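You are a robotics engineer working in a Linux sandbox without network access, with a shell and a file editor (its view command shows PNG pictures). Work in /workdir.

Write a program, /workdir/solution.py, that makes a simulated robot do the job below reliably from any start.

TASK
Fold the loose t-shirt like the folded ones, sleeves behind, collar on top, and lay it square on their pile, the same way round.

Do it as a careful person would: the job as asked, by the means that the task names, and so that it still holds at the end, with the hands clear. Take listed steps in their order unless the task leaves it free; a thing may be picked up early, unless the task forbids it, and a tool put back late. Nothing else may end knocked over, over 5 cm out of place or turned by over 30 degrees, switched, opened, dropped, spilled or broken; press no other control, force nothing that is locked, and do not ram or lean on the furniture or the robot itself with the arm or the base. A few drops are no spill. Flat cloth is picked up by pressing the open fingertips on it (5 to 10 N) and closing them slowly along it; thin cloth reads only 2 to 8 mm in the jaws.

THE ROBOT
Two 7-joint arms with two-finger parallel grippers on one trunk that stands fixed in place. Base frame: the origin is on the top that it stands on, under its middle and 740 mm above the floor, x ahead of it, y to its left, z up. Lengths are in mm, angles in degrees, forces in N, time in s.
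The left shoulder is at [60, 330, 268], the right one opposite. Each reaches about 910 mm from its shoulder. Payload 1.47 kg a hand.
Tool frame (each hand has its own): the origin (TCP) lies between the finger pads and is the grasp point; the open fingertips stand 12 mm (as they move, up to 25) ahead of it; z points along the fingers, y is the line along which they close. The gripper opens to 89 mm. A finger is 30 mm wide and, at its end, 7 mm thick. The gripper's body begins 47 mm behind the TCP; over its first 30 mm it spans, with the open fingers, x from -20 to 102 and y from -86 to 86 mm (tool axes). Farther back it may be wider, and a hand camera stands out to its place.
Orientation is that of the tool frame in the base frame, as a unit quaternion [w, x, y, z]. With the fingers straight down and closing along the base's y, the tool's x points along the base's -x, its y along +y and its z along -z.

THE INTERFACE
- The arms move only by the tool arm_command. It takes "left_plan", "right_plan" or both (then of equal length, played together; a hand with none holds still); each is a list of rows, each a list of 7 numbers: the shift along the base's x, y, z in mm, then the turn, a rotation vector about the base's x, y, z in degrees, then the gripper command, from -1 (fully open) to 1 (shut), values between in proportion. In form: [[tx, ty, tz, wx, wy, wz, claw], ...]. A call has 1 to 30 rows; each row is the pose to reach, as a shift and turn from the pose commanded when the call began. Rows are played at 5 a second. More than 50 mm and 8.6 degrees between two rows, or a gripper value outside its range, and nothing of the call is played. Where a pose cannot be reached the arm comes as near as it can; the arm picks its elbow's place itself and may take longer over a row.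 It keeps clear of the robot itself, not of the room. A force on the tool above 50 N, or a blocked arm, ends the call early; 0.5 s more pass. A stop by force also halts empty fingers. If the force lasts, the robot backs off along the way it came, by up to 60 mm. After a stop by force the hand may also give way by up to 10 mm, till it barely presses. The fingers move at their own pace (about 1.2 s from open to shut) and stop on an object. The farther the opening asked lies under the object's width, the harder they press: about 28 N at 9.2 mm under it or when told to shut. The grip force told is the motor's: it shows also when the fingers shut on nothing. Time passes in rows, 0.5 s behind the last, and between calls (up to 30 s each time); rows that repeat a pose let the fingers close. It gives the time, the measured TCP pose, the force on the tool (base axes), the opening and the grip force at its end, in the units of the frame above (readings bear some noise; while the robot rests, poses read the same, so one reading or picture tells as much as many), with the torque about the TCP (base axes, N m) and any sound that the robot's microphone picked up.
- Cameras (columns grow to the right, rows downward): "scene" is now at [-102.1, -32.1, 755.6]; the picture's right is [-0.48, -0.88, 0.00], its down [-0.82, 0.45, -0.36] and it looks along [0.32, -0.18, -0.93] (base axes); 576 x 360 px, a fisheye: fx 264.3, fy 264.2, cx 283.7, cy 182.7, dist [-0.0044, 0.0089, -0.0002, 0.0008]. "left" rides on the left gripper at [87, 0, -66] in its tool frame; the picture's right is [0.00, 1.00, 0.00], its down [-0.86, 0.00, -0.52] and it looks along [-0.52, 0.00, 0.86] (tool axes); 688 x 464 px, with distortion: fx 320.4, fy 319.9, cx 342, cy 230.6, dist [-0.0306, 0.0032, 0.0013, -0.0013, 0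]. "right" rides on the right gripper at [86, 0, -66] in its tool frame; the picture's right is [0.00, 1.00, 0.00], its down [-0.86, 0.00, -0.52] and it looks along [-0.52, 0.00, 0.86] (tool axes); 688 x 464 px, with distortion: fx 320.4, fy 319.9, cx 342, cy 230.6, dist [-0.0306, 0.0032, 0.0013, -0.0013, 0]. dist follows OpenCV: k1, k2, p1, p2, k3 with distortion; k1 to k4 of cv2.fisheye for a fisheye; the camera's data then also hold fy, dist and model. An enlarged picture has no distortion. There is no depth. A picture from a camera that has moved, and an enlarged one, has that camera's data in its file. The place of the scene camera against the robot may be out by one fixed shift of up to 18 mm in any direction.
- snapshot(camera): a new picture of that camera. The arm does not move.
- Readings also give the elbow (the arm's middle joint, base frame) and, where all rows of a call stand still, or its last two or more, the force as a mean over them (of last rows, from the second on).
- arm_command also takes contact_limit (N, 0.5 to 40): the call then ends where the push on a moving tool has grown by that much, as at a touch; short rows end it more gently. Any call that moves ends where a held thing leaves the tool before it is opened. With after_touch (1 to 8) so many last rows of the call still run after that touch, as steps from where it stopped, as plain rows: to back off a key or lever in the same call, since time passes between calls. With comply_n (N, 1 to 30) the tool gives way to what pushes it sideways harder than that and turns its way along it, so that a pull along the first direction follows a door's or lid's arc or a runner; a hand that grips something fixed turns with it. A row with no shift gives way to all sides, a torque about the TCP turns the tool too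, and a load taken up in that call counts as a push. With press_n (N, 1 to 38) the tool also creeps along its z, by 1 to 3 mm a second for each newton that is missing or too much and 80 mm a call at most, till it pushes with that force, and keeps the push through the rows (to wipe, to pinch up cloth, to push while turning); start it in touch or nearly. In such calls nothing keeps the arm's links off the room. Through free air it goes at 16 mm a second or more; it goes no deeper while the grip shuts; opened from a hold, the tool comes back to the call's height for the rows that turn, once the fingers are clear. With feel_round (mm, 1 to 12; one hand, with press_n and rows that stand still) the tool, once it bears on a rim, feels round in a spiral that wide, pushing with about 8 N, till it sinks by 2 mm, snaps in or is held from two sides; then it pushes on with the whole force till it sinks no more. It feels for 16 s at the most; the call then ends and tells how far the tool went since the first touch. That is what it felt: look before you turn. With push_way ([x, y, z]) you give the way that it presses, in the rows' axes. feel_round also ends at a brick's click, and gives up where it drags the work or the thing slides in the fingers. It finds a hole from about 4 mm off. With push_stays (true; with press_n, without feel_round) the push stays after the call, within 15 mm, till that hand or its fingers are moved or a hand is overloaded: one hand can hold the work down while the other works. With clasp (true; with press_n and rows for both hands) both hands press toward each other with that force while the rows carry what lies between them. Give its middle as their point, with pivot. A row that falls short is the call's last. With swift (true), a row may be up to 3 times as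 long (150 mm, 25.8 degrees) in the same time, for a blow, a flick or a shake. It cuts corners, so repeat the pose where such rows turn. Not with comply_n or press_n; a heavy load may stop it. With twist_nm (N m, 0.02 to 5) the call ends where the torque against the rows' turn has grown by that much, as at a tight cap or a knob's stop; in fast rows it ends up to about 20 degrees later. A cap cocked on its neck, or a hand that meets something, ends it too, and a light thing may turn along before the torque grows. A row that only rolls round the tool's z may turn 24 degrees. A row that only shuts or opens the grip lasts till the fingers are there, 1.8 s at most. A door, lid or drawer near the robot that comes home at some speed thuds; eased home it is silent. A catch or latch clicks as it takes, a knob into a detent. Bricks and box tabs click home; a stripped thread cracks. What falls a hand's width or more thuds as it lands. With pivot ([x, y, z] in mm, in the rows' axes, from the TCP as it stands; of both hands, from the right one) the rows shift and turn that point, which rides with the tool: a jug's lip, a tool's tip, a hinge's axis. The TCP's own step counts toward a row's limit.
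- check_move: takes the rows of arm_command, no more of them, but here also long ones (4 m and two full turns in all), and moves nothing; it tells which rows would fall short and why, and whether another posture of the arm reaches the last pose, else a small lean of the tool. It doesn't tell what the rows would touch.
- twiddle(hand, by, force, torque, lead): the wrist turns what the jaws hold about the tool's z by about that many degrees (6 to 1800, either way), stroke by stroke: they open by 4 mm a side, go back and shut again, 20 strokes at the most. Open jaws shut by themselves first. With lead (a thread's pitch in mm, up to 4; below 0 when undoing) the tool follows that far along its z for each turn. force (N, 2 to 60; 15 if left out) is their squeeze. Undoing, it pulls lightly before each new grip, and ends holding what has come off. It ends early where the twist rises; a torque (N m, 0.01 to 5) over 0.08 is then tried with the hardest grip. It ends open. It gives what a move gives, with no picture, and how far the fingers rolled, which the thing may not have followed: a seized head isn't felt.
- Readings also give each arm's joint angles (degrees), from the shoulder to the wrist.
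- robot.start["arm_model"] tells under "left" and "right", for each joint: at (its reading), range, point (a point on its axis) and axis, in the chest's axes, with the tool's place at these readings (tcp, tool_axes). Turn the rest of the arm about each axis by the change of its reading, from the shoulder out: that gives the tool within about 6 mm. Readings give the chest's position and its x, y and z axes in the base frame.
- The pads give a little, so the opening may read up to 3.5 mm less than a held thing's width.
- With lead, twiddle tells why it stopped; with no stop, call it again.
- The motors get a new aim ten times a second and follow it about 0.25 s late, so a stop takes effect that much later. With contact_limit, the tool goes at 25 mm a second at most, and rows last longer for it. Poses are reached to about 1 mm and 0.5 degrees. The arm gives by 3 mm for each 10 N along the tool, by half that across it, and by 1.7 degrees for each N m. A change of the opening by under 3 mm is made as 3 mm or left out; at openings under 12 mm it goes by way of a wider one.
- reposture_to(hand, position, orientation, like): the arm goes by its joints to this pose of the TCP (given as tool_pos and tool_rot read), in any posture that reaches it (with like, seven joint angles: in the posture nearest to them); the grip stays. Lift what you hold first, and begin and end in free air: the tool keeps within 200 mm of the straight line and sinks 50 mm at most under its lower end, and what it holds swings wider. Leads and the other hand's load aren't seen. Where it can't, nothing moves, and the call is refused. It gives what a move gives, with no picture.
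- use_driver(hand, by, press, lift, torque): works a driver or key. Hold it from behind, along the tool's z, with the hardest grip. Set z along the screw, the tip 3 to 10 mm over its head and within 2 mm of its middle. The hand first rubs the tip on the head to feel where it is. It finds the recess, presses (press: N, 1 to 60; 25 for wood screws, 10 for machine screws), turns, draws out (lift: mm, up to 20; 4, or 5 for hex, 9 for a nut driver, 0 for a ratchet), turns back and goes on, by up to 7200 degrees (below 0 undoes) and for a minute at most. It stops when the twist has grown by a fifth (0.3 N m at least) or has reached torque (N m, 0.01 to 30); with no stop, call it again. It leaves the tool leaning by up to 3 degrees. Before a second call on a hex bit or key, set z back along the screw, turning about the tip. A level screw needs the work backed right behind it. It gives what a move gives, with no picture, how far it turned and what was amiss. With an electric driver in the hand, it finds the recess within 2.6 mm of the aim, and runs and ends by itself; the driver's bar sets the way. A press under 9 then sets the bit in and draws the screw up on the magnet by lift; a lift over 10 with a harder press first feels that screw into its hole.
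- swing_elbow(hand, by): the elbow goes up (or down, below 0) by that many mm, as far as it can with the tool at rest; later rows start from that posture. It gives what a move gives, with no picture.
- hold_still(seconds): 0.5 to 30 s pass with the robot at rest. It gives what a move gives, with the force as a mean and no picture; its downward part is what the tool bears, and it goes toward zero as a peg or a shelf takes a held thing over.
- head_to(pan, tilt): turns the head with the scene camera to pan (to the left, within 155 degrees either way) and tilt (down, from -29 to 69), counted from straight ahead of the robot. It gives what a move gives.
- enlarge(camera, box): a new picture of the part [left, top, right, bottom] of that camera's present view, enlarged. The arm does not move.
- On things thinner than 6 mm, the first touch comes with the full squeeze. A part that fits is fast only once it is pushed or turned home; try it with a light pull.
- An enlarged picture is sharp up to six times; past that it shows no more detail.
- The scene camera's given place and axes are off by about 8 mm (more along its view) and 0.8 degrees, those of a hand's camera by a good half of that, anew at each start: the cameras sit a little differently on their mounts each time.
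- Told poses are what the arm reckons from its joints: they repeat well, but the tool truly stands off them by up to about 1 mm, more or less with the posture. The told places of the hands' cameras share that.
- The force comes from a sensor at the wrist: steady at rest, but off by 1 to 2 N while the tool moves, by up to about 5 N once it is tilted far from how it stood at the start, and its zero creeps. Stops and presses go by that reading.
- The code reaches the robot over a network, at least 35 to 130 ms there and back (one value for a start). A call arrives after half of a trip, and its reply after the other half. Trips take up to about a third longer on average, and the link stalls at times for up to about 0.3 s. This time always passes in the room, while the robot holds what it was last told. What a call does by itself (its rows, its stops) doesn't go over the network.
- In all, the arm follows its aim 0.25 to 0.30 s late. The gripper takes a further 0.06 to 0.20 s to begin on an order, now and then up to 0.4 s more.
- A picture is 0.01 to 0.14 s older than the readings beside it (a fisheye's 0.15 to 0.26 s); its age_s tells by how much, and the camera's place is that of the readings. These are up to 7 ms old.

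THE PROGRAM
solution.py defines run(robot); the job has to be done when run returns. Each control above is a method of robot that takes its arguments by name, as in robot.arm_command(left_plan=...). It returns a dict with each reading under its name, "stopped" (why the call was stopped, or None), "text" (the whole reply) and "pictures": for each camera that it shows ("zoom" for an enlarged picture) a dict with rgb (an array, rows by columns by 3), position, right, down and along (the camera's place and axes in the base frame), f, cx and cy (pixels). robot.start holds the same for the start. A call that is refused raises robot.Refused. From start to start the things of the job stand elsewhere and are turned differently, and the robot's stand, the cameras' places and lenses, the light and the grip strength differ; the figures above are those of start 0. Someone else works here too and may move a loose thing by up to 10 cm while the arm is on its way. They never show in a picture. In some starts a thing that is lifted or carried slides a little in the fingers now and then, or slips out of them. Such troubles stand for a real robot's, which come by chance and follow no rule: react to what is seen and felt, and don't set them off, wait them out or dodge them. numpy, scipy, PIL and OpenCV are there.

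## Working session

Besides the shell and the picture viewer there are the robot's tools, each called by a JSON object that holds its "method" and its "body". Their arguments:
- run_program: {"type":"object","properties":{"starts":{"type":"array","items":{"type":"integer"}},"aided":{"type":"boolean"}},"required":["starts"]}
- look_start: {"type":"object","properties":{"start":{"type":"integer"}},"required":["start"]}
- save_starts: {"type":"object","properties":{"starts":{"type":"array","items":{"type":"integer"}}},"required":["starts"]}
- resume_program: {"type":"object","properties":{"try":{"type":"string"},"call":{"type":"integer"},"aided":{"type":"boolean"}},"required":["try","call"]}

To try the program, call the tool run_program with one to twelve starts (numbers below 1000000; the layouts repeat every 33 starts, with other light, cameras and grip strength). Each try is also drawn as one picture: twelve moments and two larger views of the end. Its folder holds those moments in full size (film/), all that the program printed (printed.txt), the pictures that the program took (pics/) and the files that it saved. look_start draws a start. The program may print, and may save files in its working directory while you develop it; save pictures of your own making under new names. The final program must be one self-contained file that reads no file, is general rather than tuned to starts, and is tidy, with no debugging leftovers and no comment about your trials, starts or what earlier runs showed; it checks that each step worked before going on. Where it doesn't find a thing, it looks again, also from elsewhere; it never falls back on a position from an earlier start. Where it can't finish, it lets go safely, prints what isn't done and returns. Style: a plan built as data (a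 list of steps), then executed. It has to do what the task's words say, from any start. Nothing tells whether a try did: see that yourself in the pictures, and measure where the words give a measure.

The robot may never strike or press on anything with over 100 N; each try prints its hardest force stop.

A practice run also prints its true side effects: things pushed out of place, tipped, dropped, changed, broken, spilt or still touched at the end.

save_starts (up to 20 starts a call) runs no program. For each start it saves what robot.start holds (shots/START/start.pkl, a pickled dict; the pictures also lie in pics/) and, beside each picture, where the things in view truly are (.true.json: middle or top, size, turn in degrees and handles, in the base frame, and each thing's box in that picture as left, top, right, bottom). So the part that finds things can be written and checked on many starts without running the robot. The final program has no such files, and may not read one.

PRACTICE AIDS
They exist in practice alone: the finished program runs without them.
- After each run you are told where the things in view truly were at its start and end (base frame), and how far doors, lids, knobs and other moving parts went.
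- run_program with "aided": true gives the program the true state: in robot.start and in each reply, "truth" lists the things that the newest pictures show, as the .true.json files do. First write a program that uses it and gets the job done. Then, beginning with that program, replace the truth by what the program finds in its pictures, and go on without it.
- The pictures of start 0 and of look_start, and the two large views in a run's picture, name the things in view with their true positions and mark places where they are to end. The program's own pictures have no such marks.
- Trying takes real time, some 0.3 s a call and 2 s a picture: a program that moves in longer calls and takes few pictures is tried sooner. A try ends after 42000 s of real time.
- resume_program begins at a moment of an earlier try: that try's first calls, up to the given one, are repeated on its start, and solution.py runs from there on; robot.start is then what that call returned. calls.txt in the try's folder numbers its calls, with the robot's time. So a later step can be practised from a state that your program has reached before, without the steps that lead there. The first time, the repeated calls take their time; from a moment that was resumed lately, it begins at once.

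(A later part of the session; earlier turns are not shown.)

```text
{'name': 'embroidered red t-shirt', 'centre': [354.0, -22.0, 204.0], 'corners': [[397.0, 58.0, 75.0], [279.0, -28.0, 168.0], [323.0, -94.0, 114.0], [452.0, -11.0, 5.0]], 'top_z': 438.0, 'own_corners': [[301.0, 18.0, 143.0], [431.0, -3.0, 2.0], [361.0, -83.0, 7.0], [341.0, -2.0, 399.0]], 'lies_open': 0.12, 'neck': [298.0, -17.0, 219.0]}
enlarge real 2.1 t=24.6 stop=None pics=['zoom'] l:[341.4, 0.3, 432.1] F[0.2, -0.1, -0.5] gap 4.4 r:[380.0, -379.6, 330.4] F[0.0, 0.2, 0.1] gap 88.7
wall 1798964143.5284593

start 15: the program ran to its end; ended at 30 s after 14 calls; force stops 0; side effects: none; picture: runs/005_start15/film.png
truly, at the start (base frame, mm): embroidered red t-shirt middle [274.0, 198.0, 26.0], its own corners (two of the hem, then the upper outer ends) [[260.0, 211.0, 1.0], [268.0, 144.0, 1.0], [275.0, 103.0, 5.0], [242.0, 291.0, 1.0]], the middle of its top edge [229.0, 92.0, 1.0], 24% lying open; folded red t-shirt middle [169.0, 523.0, 31.0], turned 108.0 degrees; folded red t-shirt middle [171.0, 517.0, 10.0], turned 105.0 degrees
truly, at the end (base frame, mm): embroidered red t-shirt middle [273.0, 198.0, 25.0], its own corners (two of the hem, then the upper outer ends) [[260.0, 211.0, 1.0], [268.0, 144.0, 1.0], [275.0, 103.0, 5.0], [242.0, 292.0, 1.0]], the middle of its top edge [229.0, 92.0, 1.0], 24% lying open
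centre': [274.0, 198.0, 26.0], 'corners': [[218.0, 321.0, 7.0], [199.0, 110.0, 8.0], [362.0, 121.0, 5.0], [362.0, 245.0, 31.0]], 'top_z': 73.0, 'own_corners': [[260.0, 211.0, 1.0], [268.0, 144.0, 1.0], [275.0, 103.0, 5.0], [242.0, 291.0, 1.0]], 'lies_open': 0.24, 'neck': [229.0, 92.0, 1.0]}
arm_command real 1.3 t=10.9 stop=None pics=[] l:[226.2, 303.0, 130.1] F[0.2, 0.2, -0.1] gap 50.0 r:[380.2, -380.2, 330.4] F[0.0, -0.3, 0.3] gap 88.8
arm_command real 5.6 t=13.1 stop=None pics=[] l:[226.6, 302.9, 46.9] F[0.1, 0.1, 0.2] gap 50.0 r:[380.2, -380.1, 330.4] F[0.3, -0.2, 0.0] gap 88.8
arm_command real 6.8 t=13.9 stop=None pics=[] l:[226.6, 303.1, 46.9] F[0.1, 0.0, 0.0] gap 50.0 r:[380.2, -380.1, 330.4] F[0.1, -0.3, 0.2] gap 88.8
arm_command real 92.0 t=24.5 stop=None pics=[] l:[228.0, 303.0, 38.6] F[0.1, -0.1, 0.5] gap 30.0 r:[380.2, -380.2, 330.4] F[0.0, -0.2, 0.3] gap 88.8
arm_command real 13.6 t=26.0 stop=None pics=[] l:[245.2, 302.6, 199.6] F[0.3, 0.1, -0.2] gap 0.0 r:[380.2, -380.3, 330.4] F[0.1, -0.4, 0.0] gap 88.8
arm_command real 1.8 t=28.8 stop=None pics=[] l:[334.8, 101.2, 491.2] F[0.3, 0.2, 0.4] gap 0.0 r:[380.1, -379.9, 330.1] F[0.1, 0.1, 0.2] gap 88.8
[65.2, 38.5, -63.6, 29.4, 12.3, 159.2, -43.7]
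snapshot real 0.7 t=28.8 stop=None pics=['scene'] l:[334.8, 101.2, 491.2] F[0.3, 0.2, 0.4] gap 0.0 r:[380.1, -379.9, 330.1] F[0.1, 0.1, 0.2] gap 88.8
{'name': 'embroidered red t-shirt', 'centre': [273.0, 198.0, 25.0], 'corners': [[213.0, 323.0, 6.0], [199.0, 111.0, 8.0], [362.0, 121.0, 5.0], [362.0, 245.0, 31.0]], 'top_z': 73.0, 'own_corners': [[260.0, 211.0, 1.0], [268.0, 144.0, 1.0], [275.0, 103.0, 5.0], [242.0, 292.0, 1.0]], 'lies_open': 0.24, 'neck': [229.0, 92.0, 1.0]}
head_to real 0.7 t=30.1 stop=None pics=[] l:[334.8, 102.3, 491.3] F[0.1, 0.0, 0.2] gap 0.0 r:[380.0, -379.8, 330.2] F[0.1, 0.0, -0.1] gap 88.8
snapshot real 0.5 t=30.1 stop=None pics=['scene'] l:[334.8, 102.3, 491.3] F[0.1, 0.0, 0.2] gap 0.0 r:[380.0, -379.8, 330.2] F[0.1, 0.0, -0.1] gap 88.8
{'name': 'embroidered red t-shirt', 'centre': [273.0, 198.0, 25.0], 'corners': [[213.0, 323.0, 6.0], [199.0, 111.0, 8.0], [362.0, 121.0, 5.0], [362.0, 245.0, 31.0]], 'top_z': 73.0, 'own_corners': [[260.0, 211.0, 1.0], [268.0, 144.0, 1.0], [275.0, 103.0, 5.0], [242.0, 292.0, 1.0]], 'lies_open': 0.24, 'neck': [229.0, 92.0, 1.0]}
enlarge real 1.6 t=30.1 stop=None pics=['zoom'] l:[334.8, 102.3, 491.3] F[0.1, 0.0, 0.2] gap 0.0 r:[380.0, -379.8, 330.2] F[0.1, 0.0, -0.1] gap 88.8
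wall 1798964126.0014267

start 22: the program ran to its end; ended at 23 s after 14 calls; force stops 0; side effects: tee is still touched; picture: runs/005_start22/film.png
truly, at the start (base frame, mm): embroidered red t-shirt middle [229.0, -42.0, 26.0], its own corners (two of the hem, then the upper outer ends) [[246.0, -51.0, 1.0], [220.0, 11.0, 1.0], [203.0, 49.0, 5.0], [285.0, -124.0, 1.0]], the middle of its top edge [244.0, 72.0, 1.0], 24% lying open; folded red t-shirt middle [273.0, -402.0, 31.0], turned -103.0 degrees; folded red t-shirt middle [271.0, -400.0, 10.0], turned -106.0 degrees
truly, at the end (base frame, mm): embroidered red t-shirt middle [311.0, -57.0, 260.0], its own corners (two of the hem, then the upper outer ends) [[391.0, -73.0, 205.0], [265.0, -95.0, 53.0], [263.0, -14.0, 56.0], [325.0, -59.0, 447.0]], the middle of its top edge [370.0, -29.0, 269.0], 12% lying open
203.0, 49.0, 5.0], [285.0, -124.0, 1.0]], 'lies_open': 0.24, 'neck': [244.0, 72.0, 1.0]}
arm_command real 1.3 t=11.1 stop=None pics=[] l:[380.0, 379.9, 330.4] F[-0.1, -0.2, 0.2] gap 89.0 r:[302.1, -130.1, 130.8] F[0.3, -0.2, 0.0] gap 49.9
arm_command real 2.8 t=12.1 stop=None pics=[] l:[380.0, 379.8, 330.4] F[0.0, -0.2, 0.1] gap 89.0 r:[303.1, -128.3, 44.8] F[0.2, -0.2, 0.1] gap 49.9
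arm_command real 17.0 t=13.8 stop=stopped in row 1 (right hand): the force on the tool changed by as much as was asked; the commanded pose now lies on the row's line, as far along as the tool got pics=[] l:[380.1, 379.9, 330.4] F[0.1, -0.3, 0.3] gap 89.0 r:[302.1, -129.2, 26.9] F[0.2, 0.5, 1.6] gap 49.9
arm_command real 47.2 t=17.4 stop=None pics=[] l:[380.0, 379.9, 330.4] F[0.1, -0.4, 0.3] gap 89.0 r:[302.4, -128.9, 28.2] F[-1.2, -0.8, 6.1] gap 4.8
arm_command real 25.5 t=19.0 stop=None pics=[] l:[380.1, 379.8, 330.3] F[-0.1, -0.4, 0.0] gap 89.0 r:[321.4, -130.4, 197.8] F[-0.1, -0.1, -0.4] gap 4.8
arm_command real 35.8 t=21.5 stop=None pics=[] l:[380.1, 379.9, 330.4] F[0.1, -0.3, 0.2] gap 89.0 r:[356.0, -54.1, 458.2] F[0.5, -0.4, -0.3] gap 4.8
[28.9, 38.8, 22.2, 24.5, 6.6, 152.9, 54.0]
snapshot real 1.5 t=21.5 stop=None pics=['scene'] l:[380.1, 379.9, 330.4] F[0.1, -0.3, 0.2] gap 89.0 r:[356.0, -54.1, 458.2] F[0.5, -0.4, -0.3] gap 4.8
{'name': 'embroidered red t-shirt', 'centre': [309.0, -54.0, 261.0], 'corners': [[268.0, -129.0, 94.0], [338.0, -126.0, 156.0], [386.0, -6.0, 221.0], [249.0, -14.0, 62.0]], 'top_z': 473.0, 'own_corners': [[385.0, -61.0, 204.0], [261.0, -88.0, 53.0], [256.0, -13.0, 57.0], [325.0, -59.0, 447.0]], 'lies_open': 0.12, 'neck': [366.0, -27.0, 268.0]}
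head_to real 15.3 t=22.9 stop=None pics=[] l:[380.1, 379.8, 330.3] F[0.0, -0.3, 0.2] gap 89.0 r:[356.0, -54.2, 458.3] F[0.4, -0.1, -0.1] gap 4.8
snapshot real 1.3 t=22.9 stop=None pics=['scene'] l:[380.1, 379.8, 330.3] F[0.0, -0.3, 0.2] gap 89.0 r:[356.0, -54.2, 458.3] F[0.4, -0.1, -0.1] gap 4.8
{'name': 'embroidered red t-shirt', 'centre': [310.0, -57.0, 261.0], 'corners': [[275.0, -148.0, 110.0], [390.0, -72.0, 205.0], [388.0, -7.0, 221.0], [247.0, -22.0, 55.0]], 'top_z': 473.0, 'own_corners': [[390.0, -72.0, 205.0], [265.0, -96.0, 53.0], [261.0, -13.0, 57.0], [325.0, -59.0, 447.0]], 'lies_open': 0.12, 'neck': [369.0, -29.0, 269.0]}
enlarge real 1.6 t=22.9 stop=None pics=['zoom'] l:[380.1, 379.8, 330.3] F[0.0, -0.3, 0.2] gap 89.0 r:[356.0, -54.2, 458.3] F[0.4, -0.1, -0.1] gap 4.8
wall 1798964148.7640038

start 24: the program ran to its end; ended at 22 s after 14 calls; force stops 0; side effects: tee is still touched; picture: runs/005_start24/film.png
truly, at the start (base frame, mm): embroidered red t-shirt middle [303.0, 35.0, 26.0], its own corners (two of the hem, then the upper outer ends) [[286.0, 44.0, 1.0], [312.0, -18.0, 1.0], [329.0, -56.0, 5.0], [248.0, 117.0, 1.0]], the middle of its top edge [288.0, -79.0, 1.0], 24% lying open; folded red t-shirt middle [300.0, 341.0, 31.0], turned 68.0 degrees; folded red t-shirt middle [302.0, 333.0, 10.0], turned 65.0 degrees
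truly, at the end (base frame, mm): embroidered red t-shirt middle [339.0, 32.0, 237.0], its own corners (two of the hem, then the upper outer ends) [[269.0, 71.0, 182.0], [403.0, 49.0, 20.0], [353.0, 2.0, 34.0], [325.0, 47.0, 433.0]], the middle of its top edge [304.0, -11.0, 252.0], 12% lying open
-18.0, 1.0], [329.0, -56.0, 5.0], [248.0, 117.0, 1.0]], 'lies_open': 0.24, 'neck': [288.0, -79.0, 1.0]}
arm_command real 1.4 t=10.9 stop=None pics=[] l:[229.1, 123.8, 130.1] F[-0.3, 0.2, -0.2] gap 50.0 r:[379.6, -380.4, 330.4] F[0.2, 0.0, -0.2] gap 88.7
arm_command real 2.8 t=11.9 stop=None pics=[] l:[229.7, 123.9, 45.7] F[-0.6, 0.2, -0.2] gap 50.0 r:[379.6, -380.3, 330.4] F[0.1, -0.1, 0.0] gap 88.7
arm_command real 17.0 t=13.7 stop=stopped in row 1 (left hand): the force on the tool changed by as much as was asked; the commanded pose now lies on the row's line, as far along as the tool got pics=[] l:[230.2, 122.8, 26.0] F[-0.6, -0.2, 2.4] gap 50.0 r:[379.6, -380.3, 330.3] F[0.2, 0.1, -0.1] gap 88.7
arm_command real 39.8 t=17.0 stop=None pics=[] l:[231.5, 122.4, 27.4] F[-0.3, 1.4, 8.2] gap 4.1 r:[379.6, -380.4, 330.3] F[0.3, -0.1, -0.1] gap 88.7
arm_command real 20.7 t=18.4 stop=None pics=[] l:[248.1, 125.1, 197.4] F[0.0, -0.1, -0.7] gap 4.1 r:[379.6, -380.3, 330.3] F[0.0, 0.0, 0.1] gap 88.7
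arm_command real 28.8 t=20.6 stop=None pics=[] l:[328.3, 48.7, 466.0] F[-0.5, -0.1, -1.3] gap 4.1 r:[379.6, -380.3, 330.3] F[0.3, -0.1, 0.1] gap 88.7
[43.5, 33.2, 7.4, 29.9, -2.7, 153.5, 1.4]
snapshot real 2.0 t=20.6 stop=None pics=['scene'] l:[328.3, 48.7, 466.0] F[-0.5, -0.1, -1.3] gap 4.1 r:[379.6, -380.3, 330.3] F[0.3, -0.1, 0.1] gap 88.7
{'name': 'embroidered red t-shirt', 'centre': [346.0, 32.0, 237.0], 'corners': [[393.0, 121.0, 98.0], [272.0, 58.0, 180.0], [319.0, -37.0, 201.0], [432.0, 59.0, 28.0]], 'top_z': 472.0, 'own_corners': [[272.0, 58.0, 180.0], [422.0, 61.0, 24.0], [371.0, 11.0, 35.0], [325.0, 47.0, 433.0]], 'lies_open': 0.12, 'neck': [314.0, -18.0, 252.0]}
head_to real 16.8 t=22.0 stop=None pics=[] l:[328.3, 48.8, 466.0] F[-0.7, -0.2, -1.3] gap 4.1 r:[379.6, -380.3, 330.3] F[0.1, -0.1, 0.0] gap 88.7
snapshot real 1.7 t=22.0 stop=None pics=['scene'] l:[328.3, 48.8, 466.0] F[-0.7, -0.2, -1.3] gap 4.1 r:[379.6, -380.3, 330.3] F[0.1, -0.1, 0.0] gap 88.7
{'name': 'embroidered red t-shirt', 'centre': [337.0, 33.0, 237.0], 'corners': [[366.0, 113.0, 117.0], [261.0, 5.0, 122.0], [359.0, -50.0, 157.0], [410.0, 86.0, 63.0]], 'top_z': 472.0, 'own_corners': [[268.0, 74.0, 183.0], [400.0, 50.0, 20.0], [348.0, 4.0, 33.0], [325.0, 47.0, 433.0]], 'lies_open': 0.12, 'neck': [302.0, -11.0, 253.0]}
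enlarge real 2.8 t=22.0 stop=None pics=['zoom'] l:[328.3, 48.8, 466.0] F[-0.7, -0.2, -1.3] gap 4.1 r:[379.6, -380.3, 330.3] F[0.1, -0.1, 0.0] gap 88.7
wall 1798964132.625034

start 28: the program ran to its end; ended at 23 s after 14 calls; force stops 0; side effects: tee is still touched; picture: runs/005_start28/film.png
truly, at the start (base frame, mm): embroidered red t-shirt middle [331.0, -175.0, 26.0], its own corners (two of the hem, then the upper outer ends) [[313.0, -170.0, 1.0], [350.0, -225.0, 1.0], [374.0, -260.0, 5.0], [261.0, -105.0, 1.0]], the middle of its top edge [338.0, -290.0, 1.0], 24% lying open; folded red t-shirt middle [233.0, 68.0, 31.0], turned 75.0 degrees; folded red t-shirt middle [235.0, 65.0, 10.0], turned 72.0 degrees
truly, at the end (base frame, mm): embroidered red t-shirt middle [356.0, -39.0, 231.0], its own corners (two of the hem, then the upper outer ends) [[297.0, -95.0, 175.0], [369.0, 29.0, 15.0], [410.0, -34.0, 28.0], [331.0, -49.0, 434.0]], the middle of its top edge [347.0, -90.0, 245.0], 12% lying open
0], [374.0, -260.0, 5.0], [261.0, -105.0, 1.0]], 'lies_open': 0.24, 'neck': [338.0, -290.0, 1.0]}
arm_command real 1.3 t=11.1 stop=None pics=[] l:[380.1, 380.2, 330.1] F[0.5, 0.0, -0.3] gap 88.9 r:[241.5, -102.5, 129.5] F[-0.3, 0.0, 0.2] gap 49.9
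arm_command real 2.2 t=12.1 stop=None pics=[] l:[380.1, 380.0, 330.1] F[0.3, 0.1, 0.0] gap 88.9 r:[243.1, -102.6, 45.3] F[0.0, -0.2, 0.1] gap 49.9
arm_command real 14.2 t=13.9 stop=stopped in row 1 (right hand): the force on the tool changed by as much as was asked; the commanded pose now lies on the row's line, as far along as the tool got pics=[] l:[380.1, 380.1, 330.0] F[0.3, 0.0, -0.1] gap 88.9 r:[243.8, -102.6, 26.2] F[-0.6, -0.5, 2.0] gap 49.9
arm_command real 44.5 t=17.3 stop=None pics=[] l:[380.1, 380.1, 330.1] F[-0.1, 0.1, -0.1] gap 88.9 r:[244.5, -101.7, 28.2] F[-0.2, 1.2, 5.4] gap 4.7
arm_command real 20.0 t=18.7 stop=None pics=[] l:[380.2, 380.0, 330.0] F[0.3, 0.0, -0.1] gap 88.9 r:[260.7, -104.4, 197.4] F[0.0, 0.2, 0.0] gap 4.7
arm_command real 39.7 t=21.6 stop=None pics=[] l:[380.2, 380.1, 330.1] F[0.2, -0.1, 0.3] gap 88.9 r:[333.1, -41.5, 465.2] F[-0.1, -1.4, -0.5] gap 4.7
[31.7, 38.1, 23.9, 24.8, 6.4, 153.8, 52.2]
snapshot real 1.4 t=21.6 stop=None pics=['scene'] l:[380.2, 380.1, 330.1] F[0.2, -0.1, 0.3] gap 88.9 r:[333.1, -41.5, 465.2] F[-0.1, -1.4, -0.5] gap 4.7
{'name': 'embroidered red t-shirt', 'centre': [352.0, -44.0, 232.0], 'corners': [[309.0, 44.0, 90.0], [280.0, -92.0, 178.0], [411.0, -107.0, 149.0], [365.0, 38.0, 34.0]], 'top_z': 472.0, 'own_corners': [[280.0, -92.0, 178.0], [365.0, 18.0, 14.0], [401.0, -51.0, 28.0], [331.0, -49.0, 434.0]], 'lies_open': 0.12, 'neck': [344.0, -90.0, 245.0]}
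head_to real 14.9 t=22.9 stop=None pics=[] l:[380.1, 380.1, 330.0] F[0.1, 0.0, -0.1] gap 88.9 r:[333.0, -41.2, 465.1] F[0.1, -1.0, -0.5] gap 4.7
snapshot real 1.3 t=22.9 stop=None pics=['scene'] l:[380.1, 380.1, 330.0] F[0.1, 0.0, -0.1] gap 88.9 r:[333.0, -41.2, 465.1] F[0.1, -1.0, -0.5] gap 4.7
{'name': 'embroidered red t-shirt', 'centre': [356.0, -39.0, 231.0], 'corners': [[374.0, 36.0, 19.0], [303.0, 45.0, 91.0], [298.0, -95.0, 175.0], [415.0, -96.0, 147.0]], 'top_z': 472.0, 'own_corners': [[298.0, -95.0, 175.0], [367.0, 28.0, 15.0], [411.0, -35.0, 28.0], [331.0, -49.0, 434.0]], 'lies_open': 0.12, 'neck': [348.0, -90.0, 244.0]}
enlarge real 1.8 t=22.9 stop=None pics=['zoom'] l:[380.1, 380.1, 330.0] F[0.1, 0.0, -0.1] gap 88.9 r:[333.0, -41.2, 465.1] F[0.1, -1.0, -0.5] gap 4.7
wall 1798964133.3807573

start 30: the program ran to its end; ended at 23 s after 14 calls; force stops 0; side effects: tee is still touched; picture: runs/005_start30/film.png
truly, at the start (base frame, mm): embroidered red t-shirt middle [338.0, 103.0, 26.0], its own corners (two of the hem, then the upper outer ends) [[320.0, 106.0, 1.0], [362.0, 55.0, 1.0], [390.0, 23.0, 5.0], [262.0, 165.0, 1.0]], the middle of its top edge [357.0, -11.0, 1.0], 24% lying open; folded red t-shirt middle [281.0, 512.0, 31.0], turned 124.0 degrees; folded red t-shirt middle [286.0, 514.0, 10.0], turned 121.0 degrees
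truly, at the end (base frame, mm): embroidered red t-shirt middle [354.0, 43.0, 239.0], its own corners (two of the hem, then the upper outer ends) [[294.0, 83.0, 180.0], [418.0, 42.0, 26.0], [383.0, -2.0, 37.0], [334.0, 63.0, 438.0]], the middle of its top edge [305.0, 28.0, 252.0], 11% lying open
2.0, 55.0, 1.0], [390.0, 23.0, 5.0], [262.0, 165.0, 1.0]], 'lies_open': 0.24, 'neck': [357.0, -11.0, 1.0]}
arm_command real 1.2 t=11.3 stop=None pics=[] l:[243.2, 167.9, 129.4] F[-0.1, 0.1, 0.2] gap 49.9 r:[379.8, -380.0, 329.6] F[0.0, 0.1, -0.2] gap 88.8
arm_command real 2.3 t=12.3 stop=None pics=[] l:[242.0, 166.8, 45.7] F[-0.1, 0.1, 0.2] gap 49.9 r:[379.8, -380.0, 329.6] F[0.1, 0.1, -0.3] gap 88.8
arm_command real 15.1 t=14.2 stop=stopped in row 1 (left hand): the force on the tool changed by as much as was asked; the commanded pose now lies on the row's line, as far along as the tool got pics=[] l:[243.5, 166.0, 26.2] F[-0.4, -0.4, 2.7] gap 49.9 r:[379.8, -380.1, 329.6] F[0.0, 0.2, -0.2] gap 88.8
arm_command real 37.4 t=17.4 stop=None pics=[] l:[243.7, 165.8, 28.1] F[1.2, 0.9, 5.6] gap 4.8 r:[379.8, -380.1, 329.6] F[0.0, 0.2, -0.3] gap 88.8
arm_command real 22.0 t=18.9 stop=None pics=[] l:[261.6, 167.8, 197.0] F[0.3, 0.2, -0.3] gap 4.4 r:[379.8, -380.0, 329.6] F[-0.2, 0.3, -0.2] gap 88.8
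arm_command real 36.4 t=21.3 stop=None pics=[] l:[334.9, 63.8, 471.8] F[0.3, -0.2, -0.9] gap 4.4 r:[379.8, -380.2, 329.6] F[-0.1, 0.2, -0.3] gap 88.8
[40.8, 35.9, 8.4, 24.1, -2.1, 157.3, 7.5]
snapshot real 2.5 t=21.3 stop=None pics=['scene'] l:[334.9, 63.8, 471.8] F[0.3, -0.2, -0.9] gap 4.4 r:[379.8, -380.2, 329.6] F[-0.1, 0.2, -0.3] gap 88.8
{'name': 'embroidered red t-shirt', 'centre': [356.0, 46.0, 239.0], 'corners': [[383.0, 133.0, 105.0], [292.0, 31.0, 114.0], [362.0, -32.0, 155.0], [426.0, 69.0, 26.0]], 'top_z': 477.0, 'own_corners': [[294.0, 60.0, 180.0], [415.0, 71.0, 23.0], [397.0, 10.0, 37.0], [334.0, 64.0, 438.0]], 'lies_open': 0.11, 'neck': [314.0, 18.0, 251.0]}
head_to real 18.6 t=22.8 stop=None pics=[] l:[334.9, 64.0, 471.9] F[-0.1, 0.1, -0.5] gap 4.4 r:[379.8, -380.0, 329.6] F[-0.1, 0.3, -0.2] gap 88.8
snapshot real 2.0 t=22.8 stop=None pics=['scene'] l:[334.9, 64.0, 471.9] F[-0.1, 0.1, -0.5] gap 4.4 r:[379.8, -380.0, 329.6] F[-0.1, 0.3, -0.2] gap 88.8
{'name': 'embroidered red t-shirt', 'centre': [352.0, 43.0, 239.0], 'corners': [[427.0, 101.0, 98.0], [293.0, 88.0, 181.0], [335.0, -30.0, 155.0], [431.0, 47.0, 43.0]], 'top_z': 477.0, 'own_corners': [[293.0, 88.0, 181.0], [413.0, 45.0, 25.0], [379.0, 0.0, 36.0], [334.0, 63.0, 438.0]], 'lies_open': 0.11, 'neck': [303.0, 28.0, 252.0]}
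enlarge real 2.8 t=22.8 stop=None pics=['zoom'] l:[334.9, 64.0, 471.9] F[-0.1, 0.1, -0.5] gap 4.4 r:[379.8, -380.0, 329.6] F[-0.1, 0.3, -0.2] gap 88.8
wall 1798964132.9926789
```

```bash
cd /workdir; grep wall runs/*/printed.txt
```

```text
runs/005_start0/printed.txt:wall 1798963994.9186203
runs/005_start0/printed.txt:wall 1798964134.7628186
runs/005_start1/printed.txt:wall 1798963987.1888509
runs/005_start1/printed.txt:wall 1798964144.8685052
runs/005_start12/printed.txt:wall 1798963986.4103184
runs/005_start12/printed.txt:wall 1798964135.6201975
runs/005_start14/printed.txt:wall 1798963996.1323745
runs/005_start14/printed.txt:wall 1798964143.5284593
runs/005_start15/printed.txt:wall 1798963996.3047686
runs/005_start15/printed.txt:wall 1798964126.0014267
runs/005_start22/printed.txt:wall 1798963994.0914867
runs/005_start22/printed.txt:wall 1798964148.7640038
runs/005_start24/printed.txt:wall 1798963993.4930992
runs/005_start24/printed.txt:wall 1798964132.625034
runs/005_start28/printed.txt:wall 1798963986.8539293
runs/005_start28/printed.txt:wall 1798964133.3807573
runs/005_start3/printed.txt:wall 1798963996.037681
runs/005_start3/printed.txt:wall 1798964140.289073
runs/005_start30/printed.txt:wall 1798963987.0350595
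runs/005_start30/printed.txt:wall 1798964132.9926789
runs/005_start4/printed.txt:wall 1798963987.2594137
runs/005_start4/printed.txt:wall 1798964124.7284565
runs/005_start5/printed.txt:wall 1798963985.1152384
runs/005_start5/printed.txt:wall 1798964142.659042
```

```bash
cd /workdir; cat > dev/mont.py <<'E'
#!/usr/bin/env python3
"""mont.py out cols width files..."""
import sys,cv2,numpy as np,re
out,cols,w=sys.argv[1],int(sys.argv[2]),int(sys.argv[3])
ims=[]
for f in sys.argv[4:]:
    im=cv2.imread(f)
    if im is None: continue
    im=cv2.resize(im,(w,int(im.shape[0]*w/im.shape[1])),interpolation=cv2.INTER_AREA)
    m=re.search(r'start(\d+)',f); lab=(m.group(1)+' ' if m else '')+f.split('/')[-1][:-4]
    cv2.putText(im,lab,(4,16),0,0.5,(0,0,0),3);cv2.putText(im,lab,(4,16),0,0.5,(0,255,255),1); ims.append(im)
H=max(i.shape[0] for i in ims); ims=[np.pad(i,((0,H-i.shape[0]),(0,0),(0,0))) for i in ims]
while len(ims)%cols: ims.append(ims[0]*0)
cv2.imwrite('/workdir/view/'+out+'.png',np.vstack([np.hstack(ims[i:i+cols]) for i in range(0,len(ims),cols)]))
E
chmod +x dev/mont.py; dev/mont.py a 3 500 runs/005_start{0,1,3,5,22,28}/pics/*zoom.png
```

```text
(no output)
```

View /workdir/view/a.png

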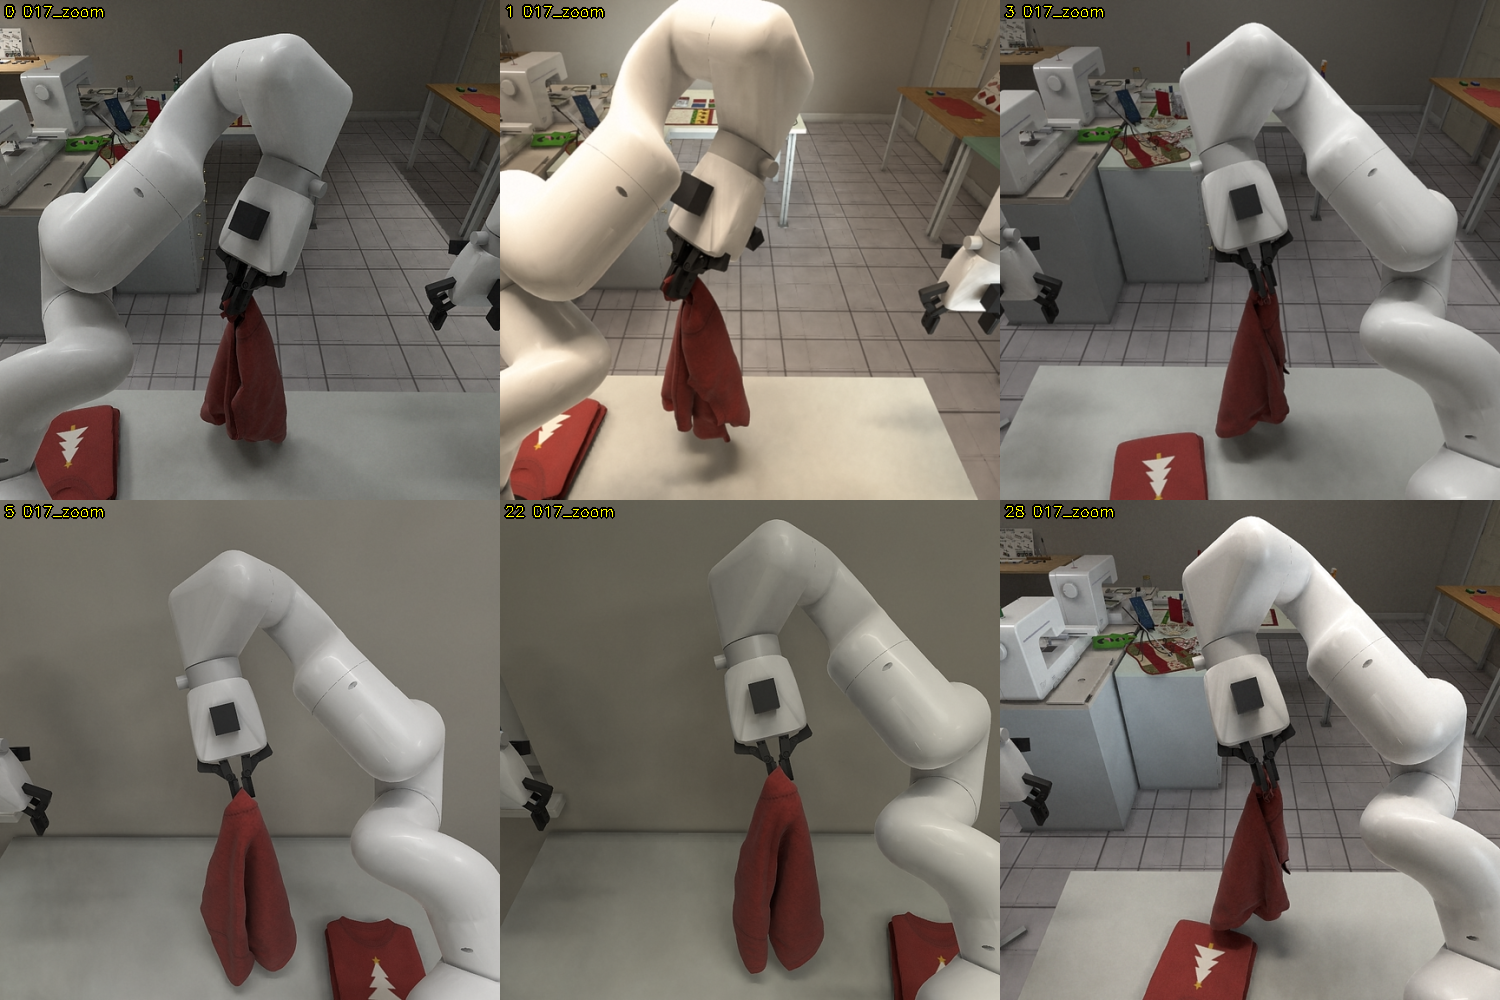

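```bash
cd /workdir; grep -h -A1 reposture runs/005_start{0,1,5,15}/printed.txt | cut -c1-100; cat > dev/base1.py <<'E'
import time, pickle
import numpy as np, cv2
from scipy.spatial.transform import Rotation as Rot
HANDS=('left','right'); SIDE={'left':1,'right':-1}; OTHER={'left':'right','right':'left'}
LOG=open('log.txt','w')
def log(*a): print(*a,file=LOG,flush=True)
def ori(c,lean=(0,0)):
    """fingers down, camera toward azimuth c; lean: horizontal vector (deg) toward which the fingertips point"""
    return Rot.from_rotvec([lean[1],-lean[0],0],degrees=True)*Rot.from_euler('z',c+180,degrees=True)*Rot.from_euler('y',180,degrees=True)
def quat(r):
    q=r.as_quat(); return [float(q[3]),float(q[0]),float(q[1]),float(q[2])]
def claw(gap): return float(np.clip(1-2*gap/89.,-1,1))
def tee(o):
    for t in o.get('truth',[]):
        if 'neck' in t: return t
def wrap(a): return (a+180)%360-180
def azim(v): return float(np.degrees(np.arctan2(v[1],v[0])))
def unit(v): v=np.asarray(v,float); return v/np.linalg.norm(v)
def dirv(a): return np.array([np.cos(np.radians(a)),np.sin(np.radians(a))])
def base(h): return np.array([60.,330.*SIDE[h]])
class R:
    """pose = [x,y,z,c,leanx,leany,gap]"""
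    def __init__(s,robot):
        s.r=robot; s.last=robot.start; s.n=0
        s.g={h:(s.last[h+'_finger_gap']) if s.last[h+'_finger_force']<10 else 0. for h in HANDS}
    def pos(s,h): return np.array(s.last[h+'_tool_pos'],float)
    def rot(s,h):
        q=s.last[h+'_tool_rot']; return Rot.from_quat([q[1],q[2],q[3],q[0]])
    def pose(s,h):
        r=s.rot(h); z=r.apply([0,0,1]); a=np.degrees(np.arccos(np.clip(-z[2],-1,1))); l=z[:2]/max(np.linalg.norm(z[:2]),1e-9)*a
        x=(Rot.from_rotvec([l[1],-l[0],0],degrees=True).inv()*r).apply([1,0,0]); p=s.pos(h); az=azim(p[:2]-base(h))
        return np.array([*p,az+wrap(azim(x)-az),*l,s.g[h]])
    def call(s,name,**k):
        t=time.time(); o=getattr(s.r,name)(**k); s.n+=1
        if 'left_tool_pos' in o: s.last=o
        L=s.last
        if name not in('snapshot','enlarge'):
            log(f"#{s.n} {name[:9]} r{time.time()-t:.0f} t={L['time']}",*[f"{h[0]}:{np.round(s.pose(h)[:4],1).tolist()} F{L[h+'_force']} g{L[h+'_finger_gap']} e{np.round(L[h+'_elbow']).astype(int).tolist()}".replace(', ',',') for h in HANDS],(o.get('stopped') or '')[:110])
        return o
    def go(s,step=45.,turn=8.,**k):
        T={h:k.pop(h) for h in HANDS if h in k}
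        W={}
        for h,ws in T.items():
            W[h]=[s.pose(h)]
            for w in ws:
                q=W[h][-1].copy()
                if isinstance(w,dict):
                    for kk,v in w.items():
                        if kk=='p': q[:len(v)]=v
                        elif kk=='d': q[:len(v)]+=v
                        elif kk=='lean': q[4:6]=v
                        elif kk in('z','c','g'): q[{'z':2,'c':3,'g':6}[kk]]=v
                else: q[:len(w)]=w
                W[h].append(q)
        rows={h:[] for h in T}; h0=list(T)[0]
        for i in range(len(T[h0])):
            w=T[h0][i]; st=w.get('step',step) if isinstance(w,dict) else step
            n=w.get('n',1) if isinstance(w,dict) else 1
            for h in T:
                a,b=W[h][i],W[h][i+1]; n=max(n,np.linalg.norm(b[:3]-a[:3])/st,np.linalg.norm(b[3:6]-a[3:6])/turn)
            n=int(np.ceil(n))
            for h in T: rows[h]+=[W[h][i]+(W[h][i+1]-W[h][i])*j/n for j in range(1,n+1)]
        N=len(rows[h0])
        for i0 in range(0,N,30):
            P={}
            for h in T:
                p0=s.pos(h); r0=s.rot(h).inv()
                P[h+'_plan']=[[*map(float,q[:3]-p0),*map(float,(ori(q[3],q[4:6])*r0).as_rotvec(degrees=True)),claw(q[6])] for q in rows[h][i0:i0+30]]
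                s.g[h]=rows[h][i0:i0+30][-1][6]
            o=s.call('arm_command',**P,**k)
            if o['stopped']: break
        return o
    def shot(s,name,cam='scene',box=None):
        o=s.call('enlarge',camera=cam,box=box) if box else s.call('snapshot',camera=cam)
        t=tee(o); log(f'#{s.n} shot',name,cam,t and (np.array(t['own_corners']).astype(int).tolist(),t['neck'],t['lies_open'],t['top_z']))
        return o
E
cat dev/base1.py > solution.py; cat >> solution.py <<'E'
def run(robot):
    r=R(robot)
    o=r.call('head_to',pan=0,tilt=64)
    for h,s in SIDE.items():
        try: r.call('reposture_to',hand=h,position=[340,s*560,330],orientation=quat(ori(s*40)),like=[-40,-20,0,110,0,90,0])
        except robot.Refused as e: log('refused',e)
        log(r.last[h+'_joint angles'])
    r.shot('park'); r.shot('park',box=[110,40,466,300]);r.shot('park',box=[180,100,380,230])
    # look at the mast from the side
    r.go(right=[dict(p=[330,-200,200],c=-30,lean=dirv(150)*40)]); r.shot('mast','right'); log(r.last['right_joint angles'])
    r.go(right=[dict(p=[370,-500,100],c=0,lean=(0,0))]); log(r.last['right_joint angles'])
    for g in (89,60,40,20,0):
        r.go(right=[dict(z=30,g=g),dict(n=4)])
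        r.go(right=[dict(z=5)],contact_limit=3)
        r.go(right=[dict(n=5)],press_n=6)
    for p in ([400,-330,100],[340,-330,30],[300,-330,30],[300,-330,200],[340,-330,380],[200,-100,380],[200,-100,40],[300,200,100],[400,-330,100]):
        r.go(right=[dict(p=[*p[:2],max(p[2],120)])]); log(r.last['right_joint angles'])
    o=robot.check_move(right_plan=[[-100,0,0,0,0,0,-1],[-220,0,-60,0,0,0,-1],[300,600,0,0,0,0,-1]]); log({k:v for k,v in o.items() if k!='pictures'})
    o=robot.check_move(right_plan=[[-10,0,0,0,0,0,-1]]); log({k:v for k,v in o.items() if k!='pictures'})
    r.go(right=[dict(p=[370,-500,30],g=40)],left=[dict(p=[370,-180,130],g=40,c=0)])
    r.go(right=[dict(n=5)],left=[dict(n=5)],press_n=6)
E
```

```text
reposture_to real 1.9 t=5.0 stop=None pics=[] l:[380.1, 379.6, 329.6] F[-0.1, -0.1, -0.4] gap 88.8 r
[15.2, -32.3, -17.9, 128.2, -9.3, 82.8, 0.8] [-45.9, 376.0, 542.0]
reposture_to real 1.9 t=8.5 stop=None pics=[] l:[380.2, 379.7, 329.4] F[-0.2, -0.2, 0.0] gap 88.8 r:
[15.2, -32.2, -17.9, 128.0, -9.5, 82.9, 1.2] [-45.8, -375.0, 543.0]
--
reposture_to real 2.0 t=4.9 stop=None pics=[] l:[380.4, 379.7, 330.2] F[0.0, -0.1, 0.0] gap 88.8 r:[
[15.2, -32.1, -17.8, 127.9, -9.6, 83.0, 1.2] [-45.1, 375.0, 543.0]
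reposture_to real 1.9 t=8.4 stop=None pics=[] l:[380.4, 379.8, 330.3] F[0.1, -0.1, 0.0] gap 88.8 r:[
[15.3, -32.3, -17.9, 128.1, -9.6, 82.9, 1.1] [-45.9, -376.0, 542.0]
--
reposture_to real 2.1 t=5.0 stop=None pics=[] l:[379.9, 380.2, 329.9] F[0.2, -0.1, 0.0] gap 88.7 r:[
[15.4, -32.2, -18.1, 128.0, -9.5, 83.0, 0.9] [-45.8, 376.0, 542.9]
reposture_to real 2.3 t=8.6 stop=None pics=[] l:[380.0, 380.1, 329.9] F[0.1, -0.2, 0.0] gap 88.7 r:[
[15.0, -32.2, -17.7, 128.1, -9.5, 82.9, 1.1] [-46.1, -375.1, 543.1]
--
reposture_to real 1.8 t=4.9 stop=None pics=[] l:[380.0, 379.5, 329.7] F[0.1, -0.1, 0.1] gap 88.8 r:[
[15.2, -32.1, -17.8, 128.0, -9.5, 83.0, 1.0] [-44.9, 375.0, 543.0]
reposture_to real 1.8 t=8.4 stop=None pics=[] l:[380.0, 379.5, 329.8] F[0.3, 0.2, 0.0] gap 88.8 r:[3
[15.0, -32.0, -17.8, 127.9, -9.3, 83.1, 1.0] [-44.9, -375.0, 543.1]
```

{"method": "run_program", "body": {"starts": [11,5], "aided": true}}

```text
start 11: the program ran to its end; ended at 61 s after 37 calls; force stops 0; side effects: none; picture: runs/006_start11/film.png
truly, at the start (base frame, mm): embroidered red t-shirt middle [168.0, -120.0, 26.0], its own corners (two of the hem, then the upper outer ends) [[149.0, -116.0, 1.0], [191.0, -168.0, 1.0], [217.0, -201.0, 5.0], [92.0, -56.0, 1.0]], the middle of its top edge [184.0, -234.0, 1.0], 24% lying open; folded red t-shirt middle [271.0, 268.0, 31.0], turned 103.0 degrees
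truly, at the end (base frame, mm): embroidered red t-shirt middle [168.0, -120.0, 26.0], its own corners (two of the hem, then the upper outer ends) [[149.0, -116.0, 1.0], [191.0, -168.0, 1.0], [217.0, -201.0, 5.0], [92.0, -56.0, 1.0]], the middle of its top edge [184.0, -234.0, 1.0], 24% lying open

start 5: the program ran to its end; ended at 61 s after 37 calls; force stops 0; side effects: none; picture: runs/006_start5/film.png
truly, at the start (base frame, mm): embroidered red t-shirt middle [197.0, 46.0, 26.0], its own corners (two of the hem, then the upper outer ends) [[215.0, 42.0, 1.0], [173.0, 94.0, 1.0], [146.0, 126.0, 5.0], [273.0, -17.0, 1.0]], the middle of its top edge [179.0, 160.0, 1.0], 24% lying open; folded red t-shirt middle [275.0, -282.0, 31.0], turned -93.0 degrees; folded red t-shirt middle [273.0, -282.0, 10.0], turned -96.0 degrees
truly, at the end (base frame, mm): embroidered red t-shirt middle [197.0, 46.0, 26.0], its own corners (two of the hem, then the upper outer ends) [[215.0, 42.0, 1.0], [173.0, 94.0, 1.0], [146.0, 126.0, 5.0], [273.0, -17.0, 1.0]], the middle of its top edge [179.0, 160.0, 1.0], 24% lying open; folded red t-shirt middle [275.0, -282.0, 31.0], turned -93.0 degrees; folded red t-shirt middle [273.0, -282.0, 10.0], turned -96.0 degrees
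```

```bash
cd /workdir; ls runs/006_start11 runs/006_start11/pics | head -30; sed 's/l:.*r:/r:/' runs/006_start11/log.txt | cut -c1-900; head -5 runs/006_start5/log.txt; tail -2 runs/006_start5/log.txt; dev/mont.py a 3 560 runs/006_start11/pics/00[1-9]*.png runs/006_start5/pics/00[4-9]*.png
```

```text
runs/006_start11:
calls.txt
film
film.png
log.txt
pics
printed.txt
solution.py

runs/006_start11/pics:
000_left.json
000_left.png
000_right.json
000_right.png
000_scene.json
000_scene.png
005_scene.json
005_scene.png
006_zoom.json
006_zoom.png
007_zoom.json
007_zoom.png
009_right.json
009_right.png
#1 head_to r0 t=1.2 r:[485.6,-433.5,264.8,-180.0] F[0.0,0.0,0.0] g88.8 e[84,-300,563] 
#2 reposture r1 t=4.5 r:[485.6,-433.5,264.8,-180.0] F[0.0,0.0,0.0] g88.8 e[84,-300,563] 
[-38.5, -22.6, -0.7, 122.4, -0.5, 80.3, 1.1]
#3 reposture r2 t=8.5 r:[339.7,-559.9,330.3,-40.0] F[0.2,-0.2,0.0] g88.8 e[10,-289,559] 
[-39.3, -22.8, -0.1, 122.5, 0.0, 80.1, 0.6]
#4 shot park scene ([[149, -116, 1], [191, -168, 1], [217, -201, 5], [92, -56, 1]], [184.0, -234.0, 1.0], 0.24, 73.0)
#5 shot park scene ([[149, -116, 1], [191, -168, 1], [217, -201, 5], [92, -56, 1]], [184.0, -234.0, 1.0], 0.24, 73.0)
#6 shot park scene ([[149, -116, 1], [191, -168, 1], [217, -201, 5], [92, -56, 1]], [184.0, -234.0, 1.0], 0.24, 73.0)
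#7 arm_comma r1 t=11.5 r:[329.7,-199.8,199.6,-29.9] F[0.2,-0.3,-0.1] g88.8 e[83,-315,564] 
#8 shot mast right ([[149, -116, 1], [191, -168, 1], [217, -201, 5], [92, -56, 1]], [184.0, -234.0, 1.0], 0.24, 73.0)
[-17.7, -6.0, 24.2, 130.6, 24.5, 89.9, 27.7]
#9 arm_comma r1 t=14.1 r:[369.9,-500.8,100.0,0.1] F[0.2,0.1,0.0] g88.8 e[64,-330,566] 
[-31.0, -9.6, 2.1, 150.8, 0.8, 38.7, -29.6]
#10 arm_comma r1 t=16.0 r:[370.6,-500.0,30.2,0.1] F[0.0,-0.1,-0.1] g88.8 e[119,-363,558] 
#11 arm_comma r1 t=17.7 r:[371.0,-499.9,12.5,0.1] F[-0.1,-0.1,0.8] g88.8 e[135,-372,553] stopped in row 1 (right hand): the force on the tool changed by as much as was asked; the commanded pose now l
#12 arm_comma r1 t=19.4 r:[371.1,-500.0,12.5,0.1] F[-1.7,1.0,5.7] g89.2 e[135,-372,553] 
#13 arm_comma r1 t=21.0 r:[370.2,-500.2,27.6,0.1] F[0.1,-0.2,-0.1] g60.4 e[121,-364,558] 
#14 arm_comma r1 t=22.3 r:[370.3,-500.2,21.5,0.1] F[-0.1,-0.2,1.3] g60.4 e[126,-367,556] stopped in row 1 (right hand): the force on the tool changed by as much as was asked; the commanded pose now l
#15 arm_comma r1 t=24.5 r:[370.9,-500.8,21.3,-0.0] F[-1.3,0.1,5.8] g60.4 e[127,-368,556] 
#16 arm_comma r1 t=26.1 r:[370.1,-500.2,27.8,0.0] F[0.2,-0.1,-0.2] g39.6 e[121,-364,557] 
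#17 arm_comma r0 t=27.3 r:[370.3,-500.0,24.5,0.0] F[0.1,-0.2,0.5] g39.6 e[124,-366,557] stopped in row 1 (right hand): the force on the tool changed by as much as was asked; the commanded pose now l
#18 arm_comma r1 t=29.1 r:[370.3,-500.2,24.4,-0.0] F[-1.8,0.7,5.7] g40.0 e[124,-366,557] 
#19 arm_comma r1 t=30.7 r:[370.3,-500.5,27.9,0.0] F[0.1,-0.3,-0.2] g19.6 e[121,-364,557] 
#20 arm_comma r1 t=31.8 r:[370.5,-500.5,25.7,0.0] F[0.0,-0.2,0.3] g19.6 e[123,-365,557] stopped in row 1 (right hand): the force on the tool changed by as much as was asked; the commanded pose now l
#21 arm_comma r1 t=33.5 r:[370.4,-500.5,25.7,0.0] F[-1.9,1.0,5.5] g19.6 e[123,-365,557] 
#22 arm_comma r1 t=35.1 r:[370.5,-500.5,27.6,0.0] F[0.1,-0.3,0.1] g0.0 e[121,-364,557] 
#23 arm_comma r1 t=36.3 r:[370.7,-500.6,24.8,-0.0] F[0.1,-0.2,-0.1] g0.0 e[124,-366,557] stopped in row 1 (right hand): the force on the tool changed by as much as was asked; the commanded pose now l
#24 arm_comma r1 t=38.0 r:[370.7,-500.6,24.7,-0.0] F[-1.9,0.8,5.5] g0.0 e[124,-366,557] 
#25 arm_comma r1 t=39.7 r:[399.4,-329.6,118.1,-0.0] F[0.1,-0.2,0.1] g0.0 e[35,-309,564] 
[-14.9, -15.6, 15.4, 152.4, 5.9, 42.8, -4.3]
#26 arm_comma r1 t=40.8 r:[340.3,-330.2,120.0,-0.1] F[0.1,-0.2,-0.2] g0.0 e[-35,-297,548] 
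[-12.3, -29.6, 13.4, 163.0, 9.1, 46.2, -6.9]
#27 arm_comma r0 t=41.6 r:[300.5,-329.4,120.1,-0.0] F[-0.2,-0.3,-0.1] g0.0 e[-89,-292,523] 
[-10.3, -41.0, 12.2, 169.8, 10.2, 50.9, -7.5]
#28 arm_comma r1 t=42.7 r:[299.5,-330.6,199.5,-0.1] F[0.0,-0.3,-0.2] g0.0 e[-121,-281,499] 
[-12.2, -49.0, 10.6, 160.0, 8.6, 68.6, -8.2]
#29 arm_comma r1 t=44.4 r:[339.9,-330.2,381.2,-0.1] F[0.1,-0.2,0.0] g0.0 e[-72,-290,532] 
[-13.5, -37.6, 8.4, 124.1, 5.1, 93.1, -6.3]
#30 arm_comma r1 t=46.2 r:[199.6,-99.4,378.6,-0.1] F[0.2,-0.4,-0.1] g0.0 e[-149,-278,473] 
[-6.3, -54.7, 33.4, 123.4, 27.3, 104.5, 22.0]
#31 arm_comma r1 t=48.7 r:[202.5,-101.6,190.7,-0.8] F[-1.1,0.6,-0.3] g0.0 e[-175,-292,448] stopped in row 6 (right hand): the arm was blocked (upper arm on something outside); the commanded pose is now
[0.1, -59.4, 47.5, 153.4, 40.6, 79.8, 20.5]
#32 arm_comma r1 t=50.9 r:[301.6,199.2,120.2,-0.9] F[0.2,-0.2,-0.1] g0.0 e[-2,-86,428] 
[-64.4, -53.6, 109.6, 93.3, 52.8, 73.3, 35.6]
#33 arm_comma r2 t=54.1 r:[400.3,-330.7,120.6,-1.0] F[0.2,-0.1,0.0] g0.0 e[42,-199,535] 
[-61.8, -29.8, 62.1, 149.6, 33.8, 51.5, -25.2]
{'stopped': None, 'text': 'right hand would fall short: row 2, 3 (row 2: joint 2, 4 at its end (1 is at the shoulder); short by 36.0 mm and 0.0 degrees; no clear posture reaches the last pose from here)', 'right hand would fall short': 'row 2, 3 (row 2: joint 2, 4 at its end (1 is at the shoulder); short by 36.0 mm and 0.0 degrees; no clear posture reaches the last pose from here)', 'truth': [{'name': 'embroidered red t-shirt', 'centre': [168.0, -120.0, 26.0], 'corners': [[219.0, -34.0, 31.0], [57.0, -44.0, 7.0], [149.0, -233.0, 8.0], [283.0, -140.0, 5.0]], 'top_z': 73.0, 'own_corners': [[149.0, -116.0, 1.0], [191.0, -168.0, 1.0], [217.0, -201.0, 5.0], [92.0, -56.0, 1.0]], 'lies_open':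 0.24, 'neck': [184.0, -234.0, 1.0]}, {'name': 'folded red t-shirt', 'centre': [271.0, 268.0, 31.0], 'size': [189.0, 229.0, 21.0], 'yaw': 103.0, 'tilt': 0, 'foot_top_z': [21.0, 42.0]}, {'name': 'folded red 
{'stopped': None, 'text': 'every row is in reach', 'every row is in reach': '', 'truth': [{'name': 'embroidered red t-shirt', 'centre': [168.0, -120.0, 26.0], 'corners': [[219.0, -34.0, 31.0], [57.0, -44.0, 7.0], [149.0, -233.0, 8.0], [283.0, -140.0, 5.0]], 'top_z': 73.0, 'own_corners': [[149.0, -116.0, 1.0], [191.0, -168.0, 1.0], [217.0, -201.0, 5.0], [92.0, -56.0, 1.0]], 'lies_open': 0.24, 'neck': [184.0, -234.0, 1.0]}, {'name': 'folded red t-shirt', 'centre': [271.0, 268.0, 31.0], 'size': [189.0, 229.0, 21.0], 'yaw': 103.0, 'tilt': 0, 'foot_top_z': [21.0, 42.0]}, {'name': 'folded red t-shirt', 'centre': [272.0, 259.0, 10.0], 'size': [189.0, 229.0, 21.0], 'yaw': 101.0, 'tilt': 0, 'foot_top_z': [-2.0, 22.0]}]}
#34 arm_comma r2 t=59.1 r:[370.2,-499.6,29.4,-0.9] F[0.1,-0.1,0.0] g40.4 e[99,-402,554] 
#35 arm_comma r1 t=61.4 r:[371.0,-499.7,24.1,-0.9] F[-0.7,0.2,4.6] g40.0 e[100,-411,552] 
#1 head_to r0 t=1.2 l:[461.3,368.6,358.4,179.9] F[0.0,0.1,-0.1] g88.7 e[70,214,542] r:[388.6,-44.2,328.9,180.1] F[0.1,-0.1,0.1] g88.7 e[65,-322,566] 
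#2 reposture r2 t=5.0 l:[339.7,559.8,329.6,40.0] F[0.3,-0.2,0.0] g88.7 e[9,289,558] r:[388.6,-44.3,328.9,180.0] F[0.0,-0.1,0.1] g88.7 e[65,-322,566] 
[-39.2, -22.9, -0.2, 122.7, -0.1, 79.9, 0.7]
#3 reposture r2 t=8.6 l:[339.8,559.7,329.7,40.1] F[0.1,-0.2,0.0] g88.7 e[9,289,558] r:[339.4,-560.0,329.7,-40.0] F[-0.2,0.2,-0.3] g88.7 e[7,-292,558] 
[-37.1, -22.8, -1.9, 122.6, -0.8, 80.1, 1.3]
#34 arm_comma r2 t=59.5 l:[369.8,-180.4,129.4,-0.1] F[0.2,0.0,-0.2] g40.0 e[253,218,465] r:[369.6,-499.9,30.0,0.2] F[0.2,-0.1,0.0] g39.6 e[97,-401,555] 
#35 arm_comma r1 t=61.2 l:[370.1,-180.1,115.9,-0.1] F[0.1,-0.1,-0.2] g40.0 e[255,215,461] r:[369.8,-500.6,23.9,0.2] F[-6.8,0.6,14.8] g40.5 e[98,-412,552] 
```

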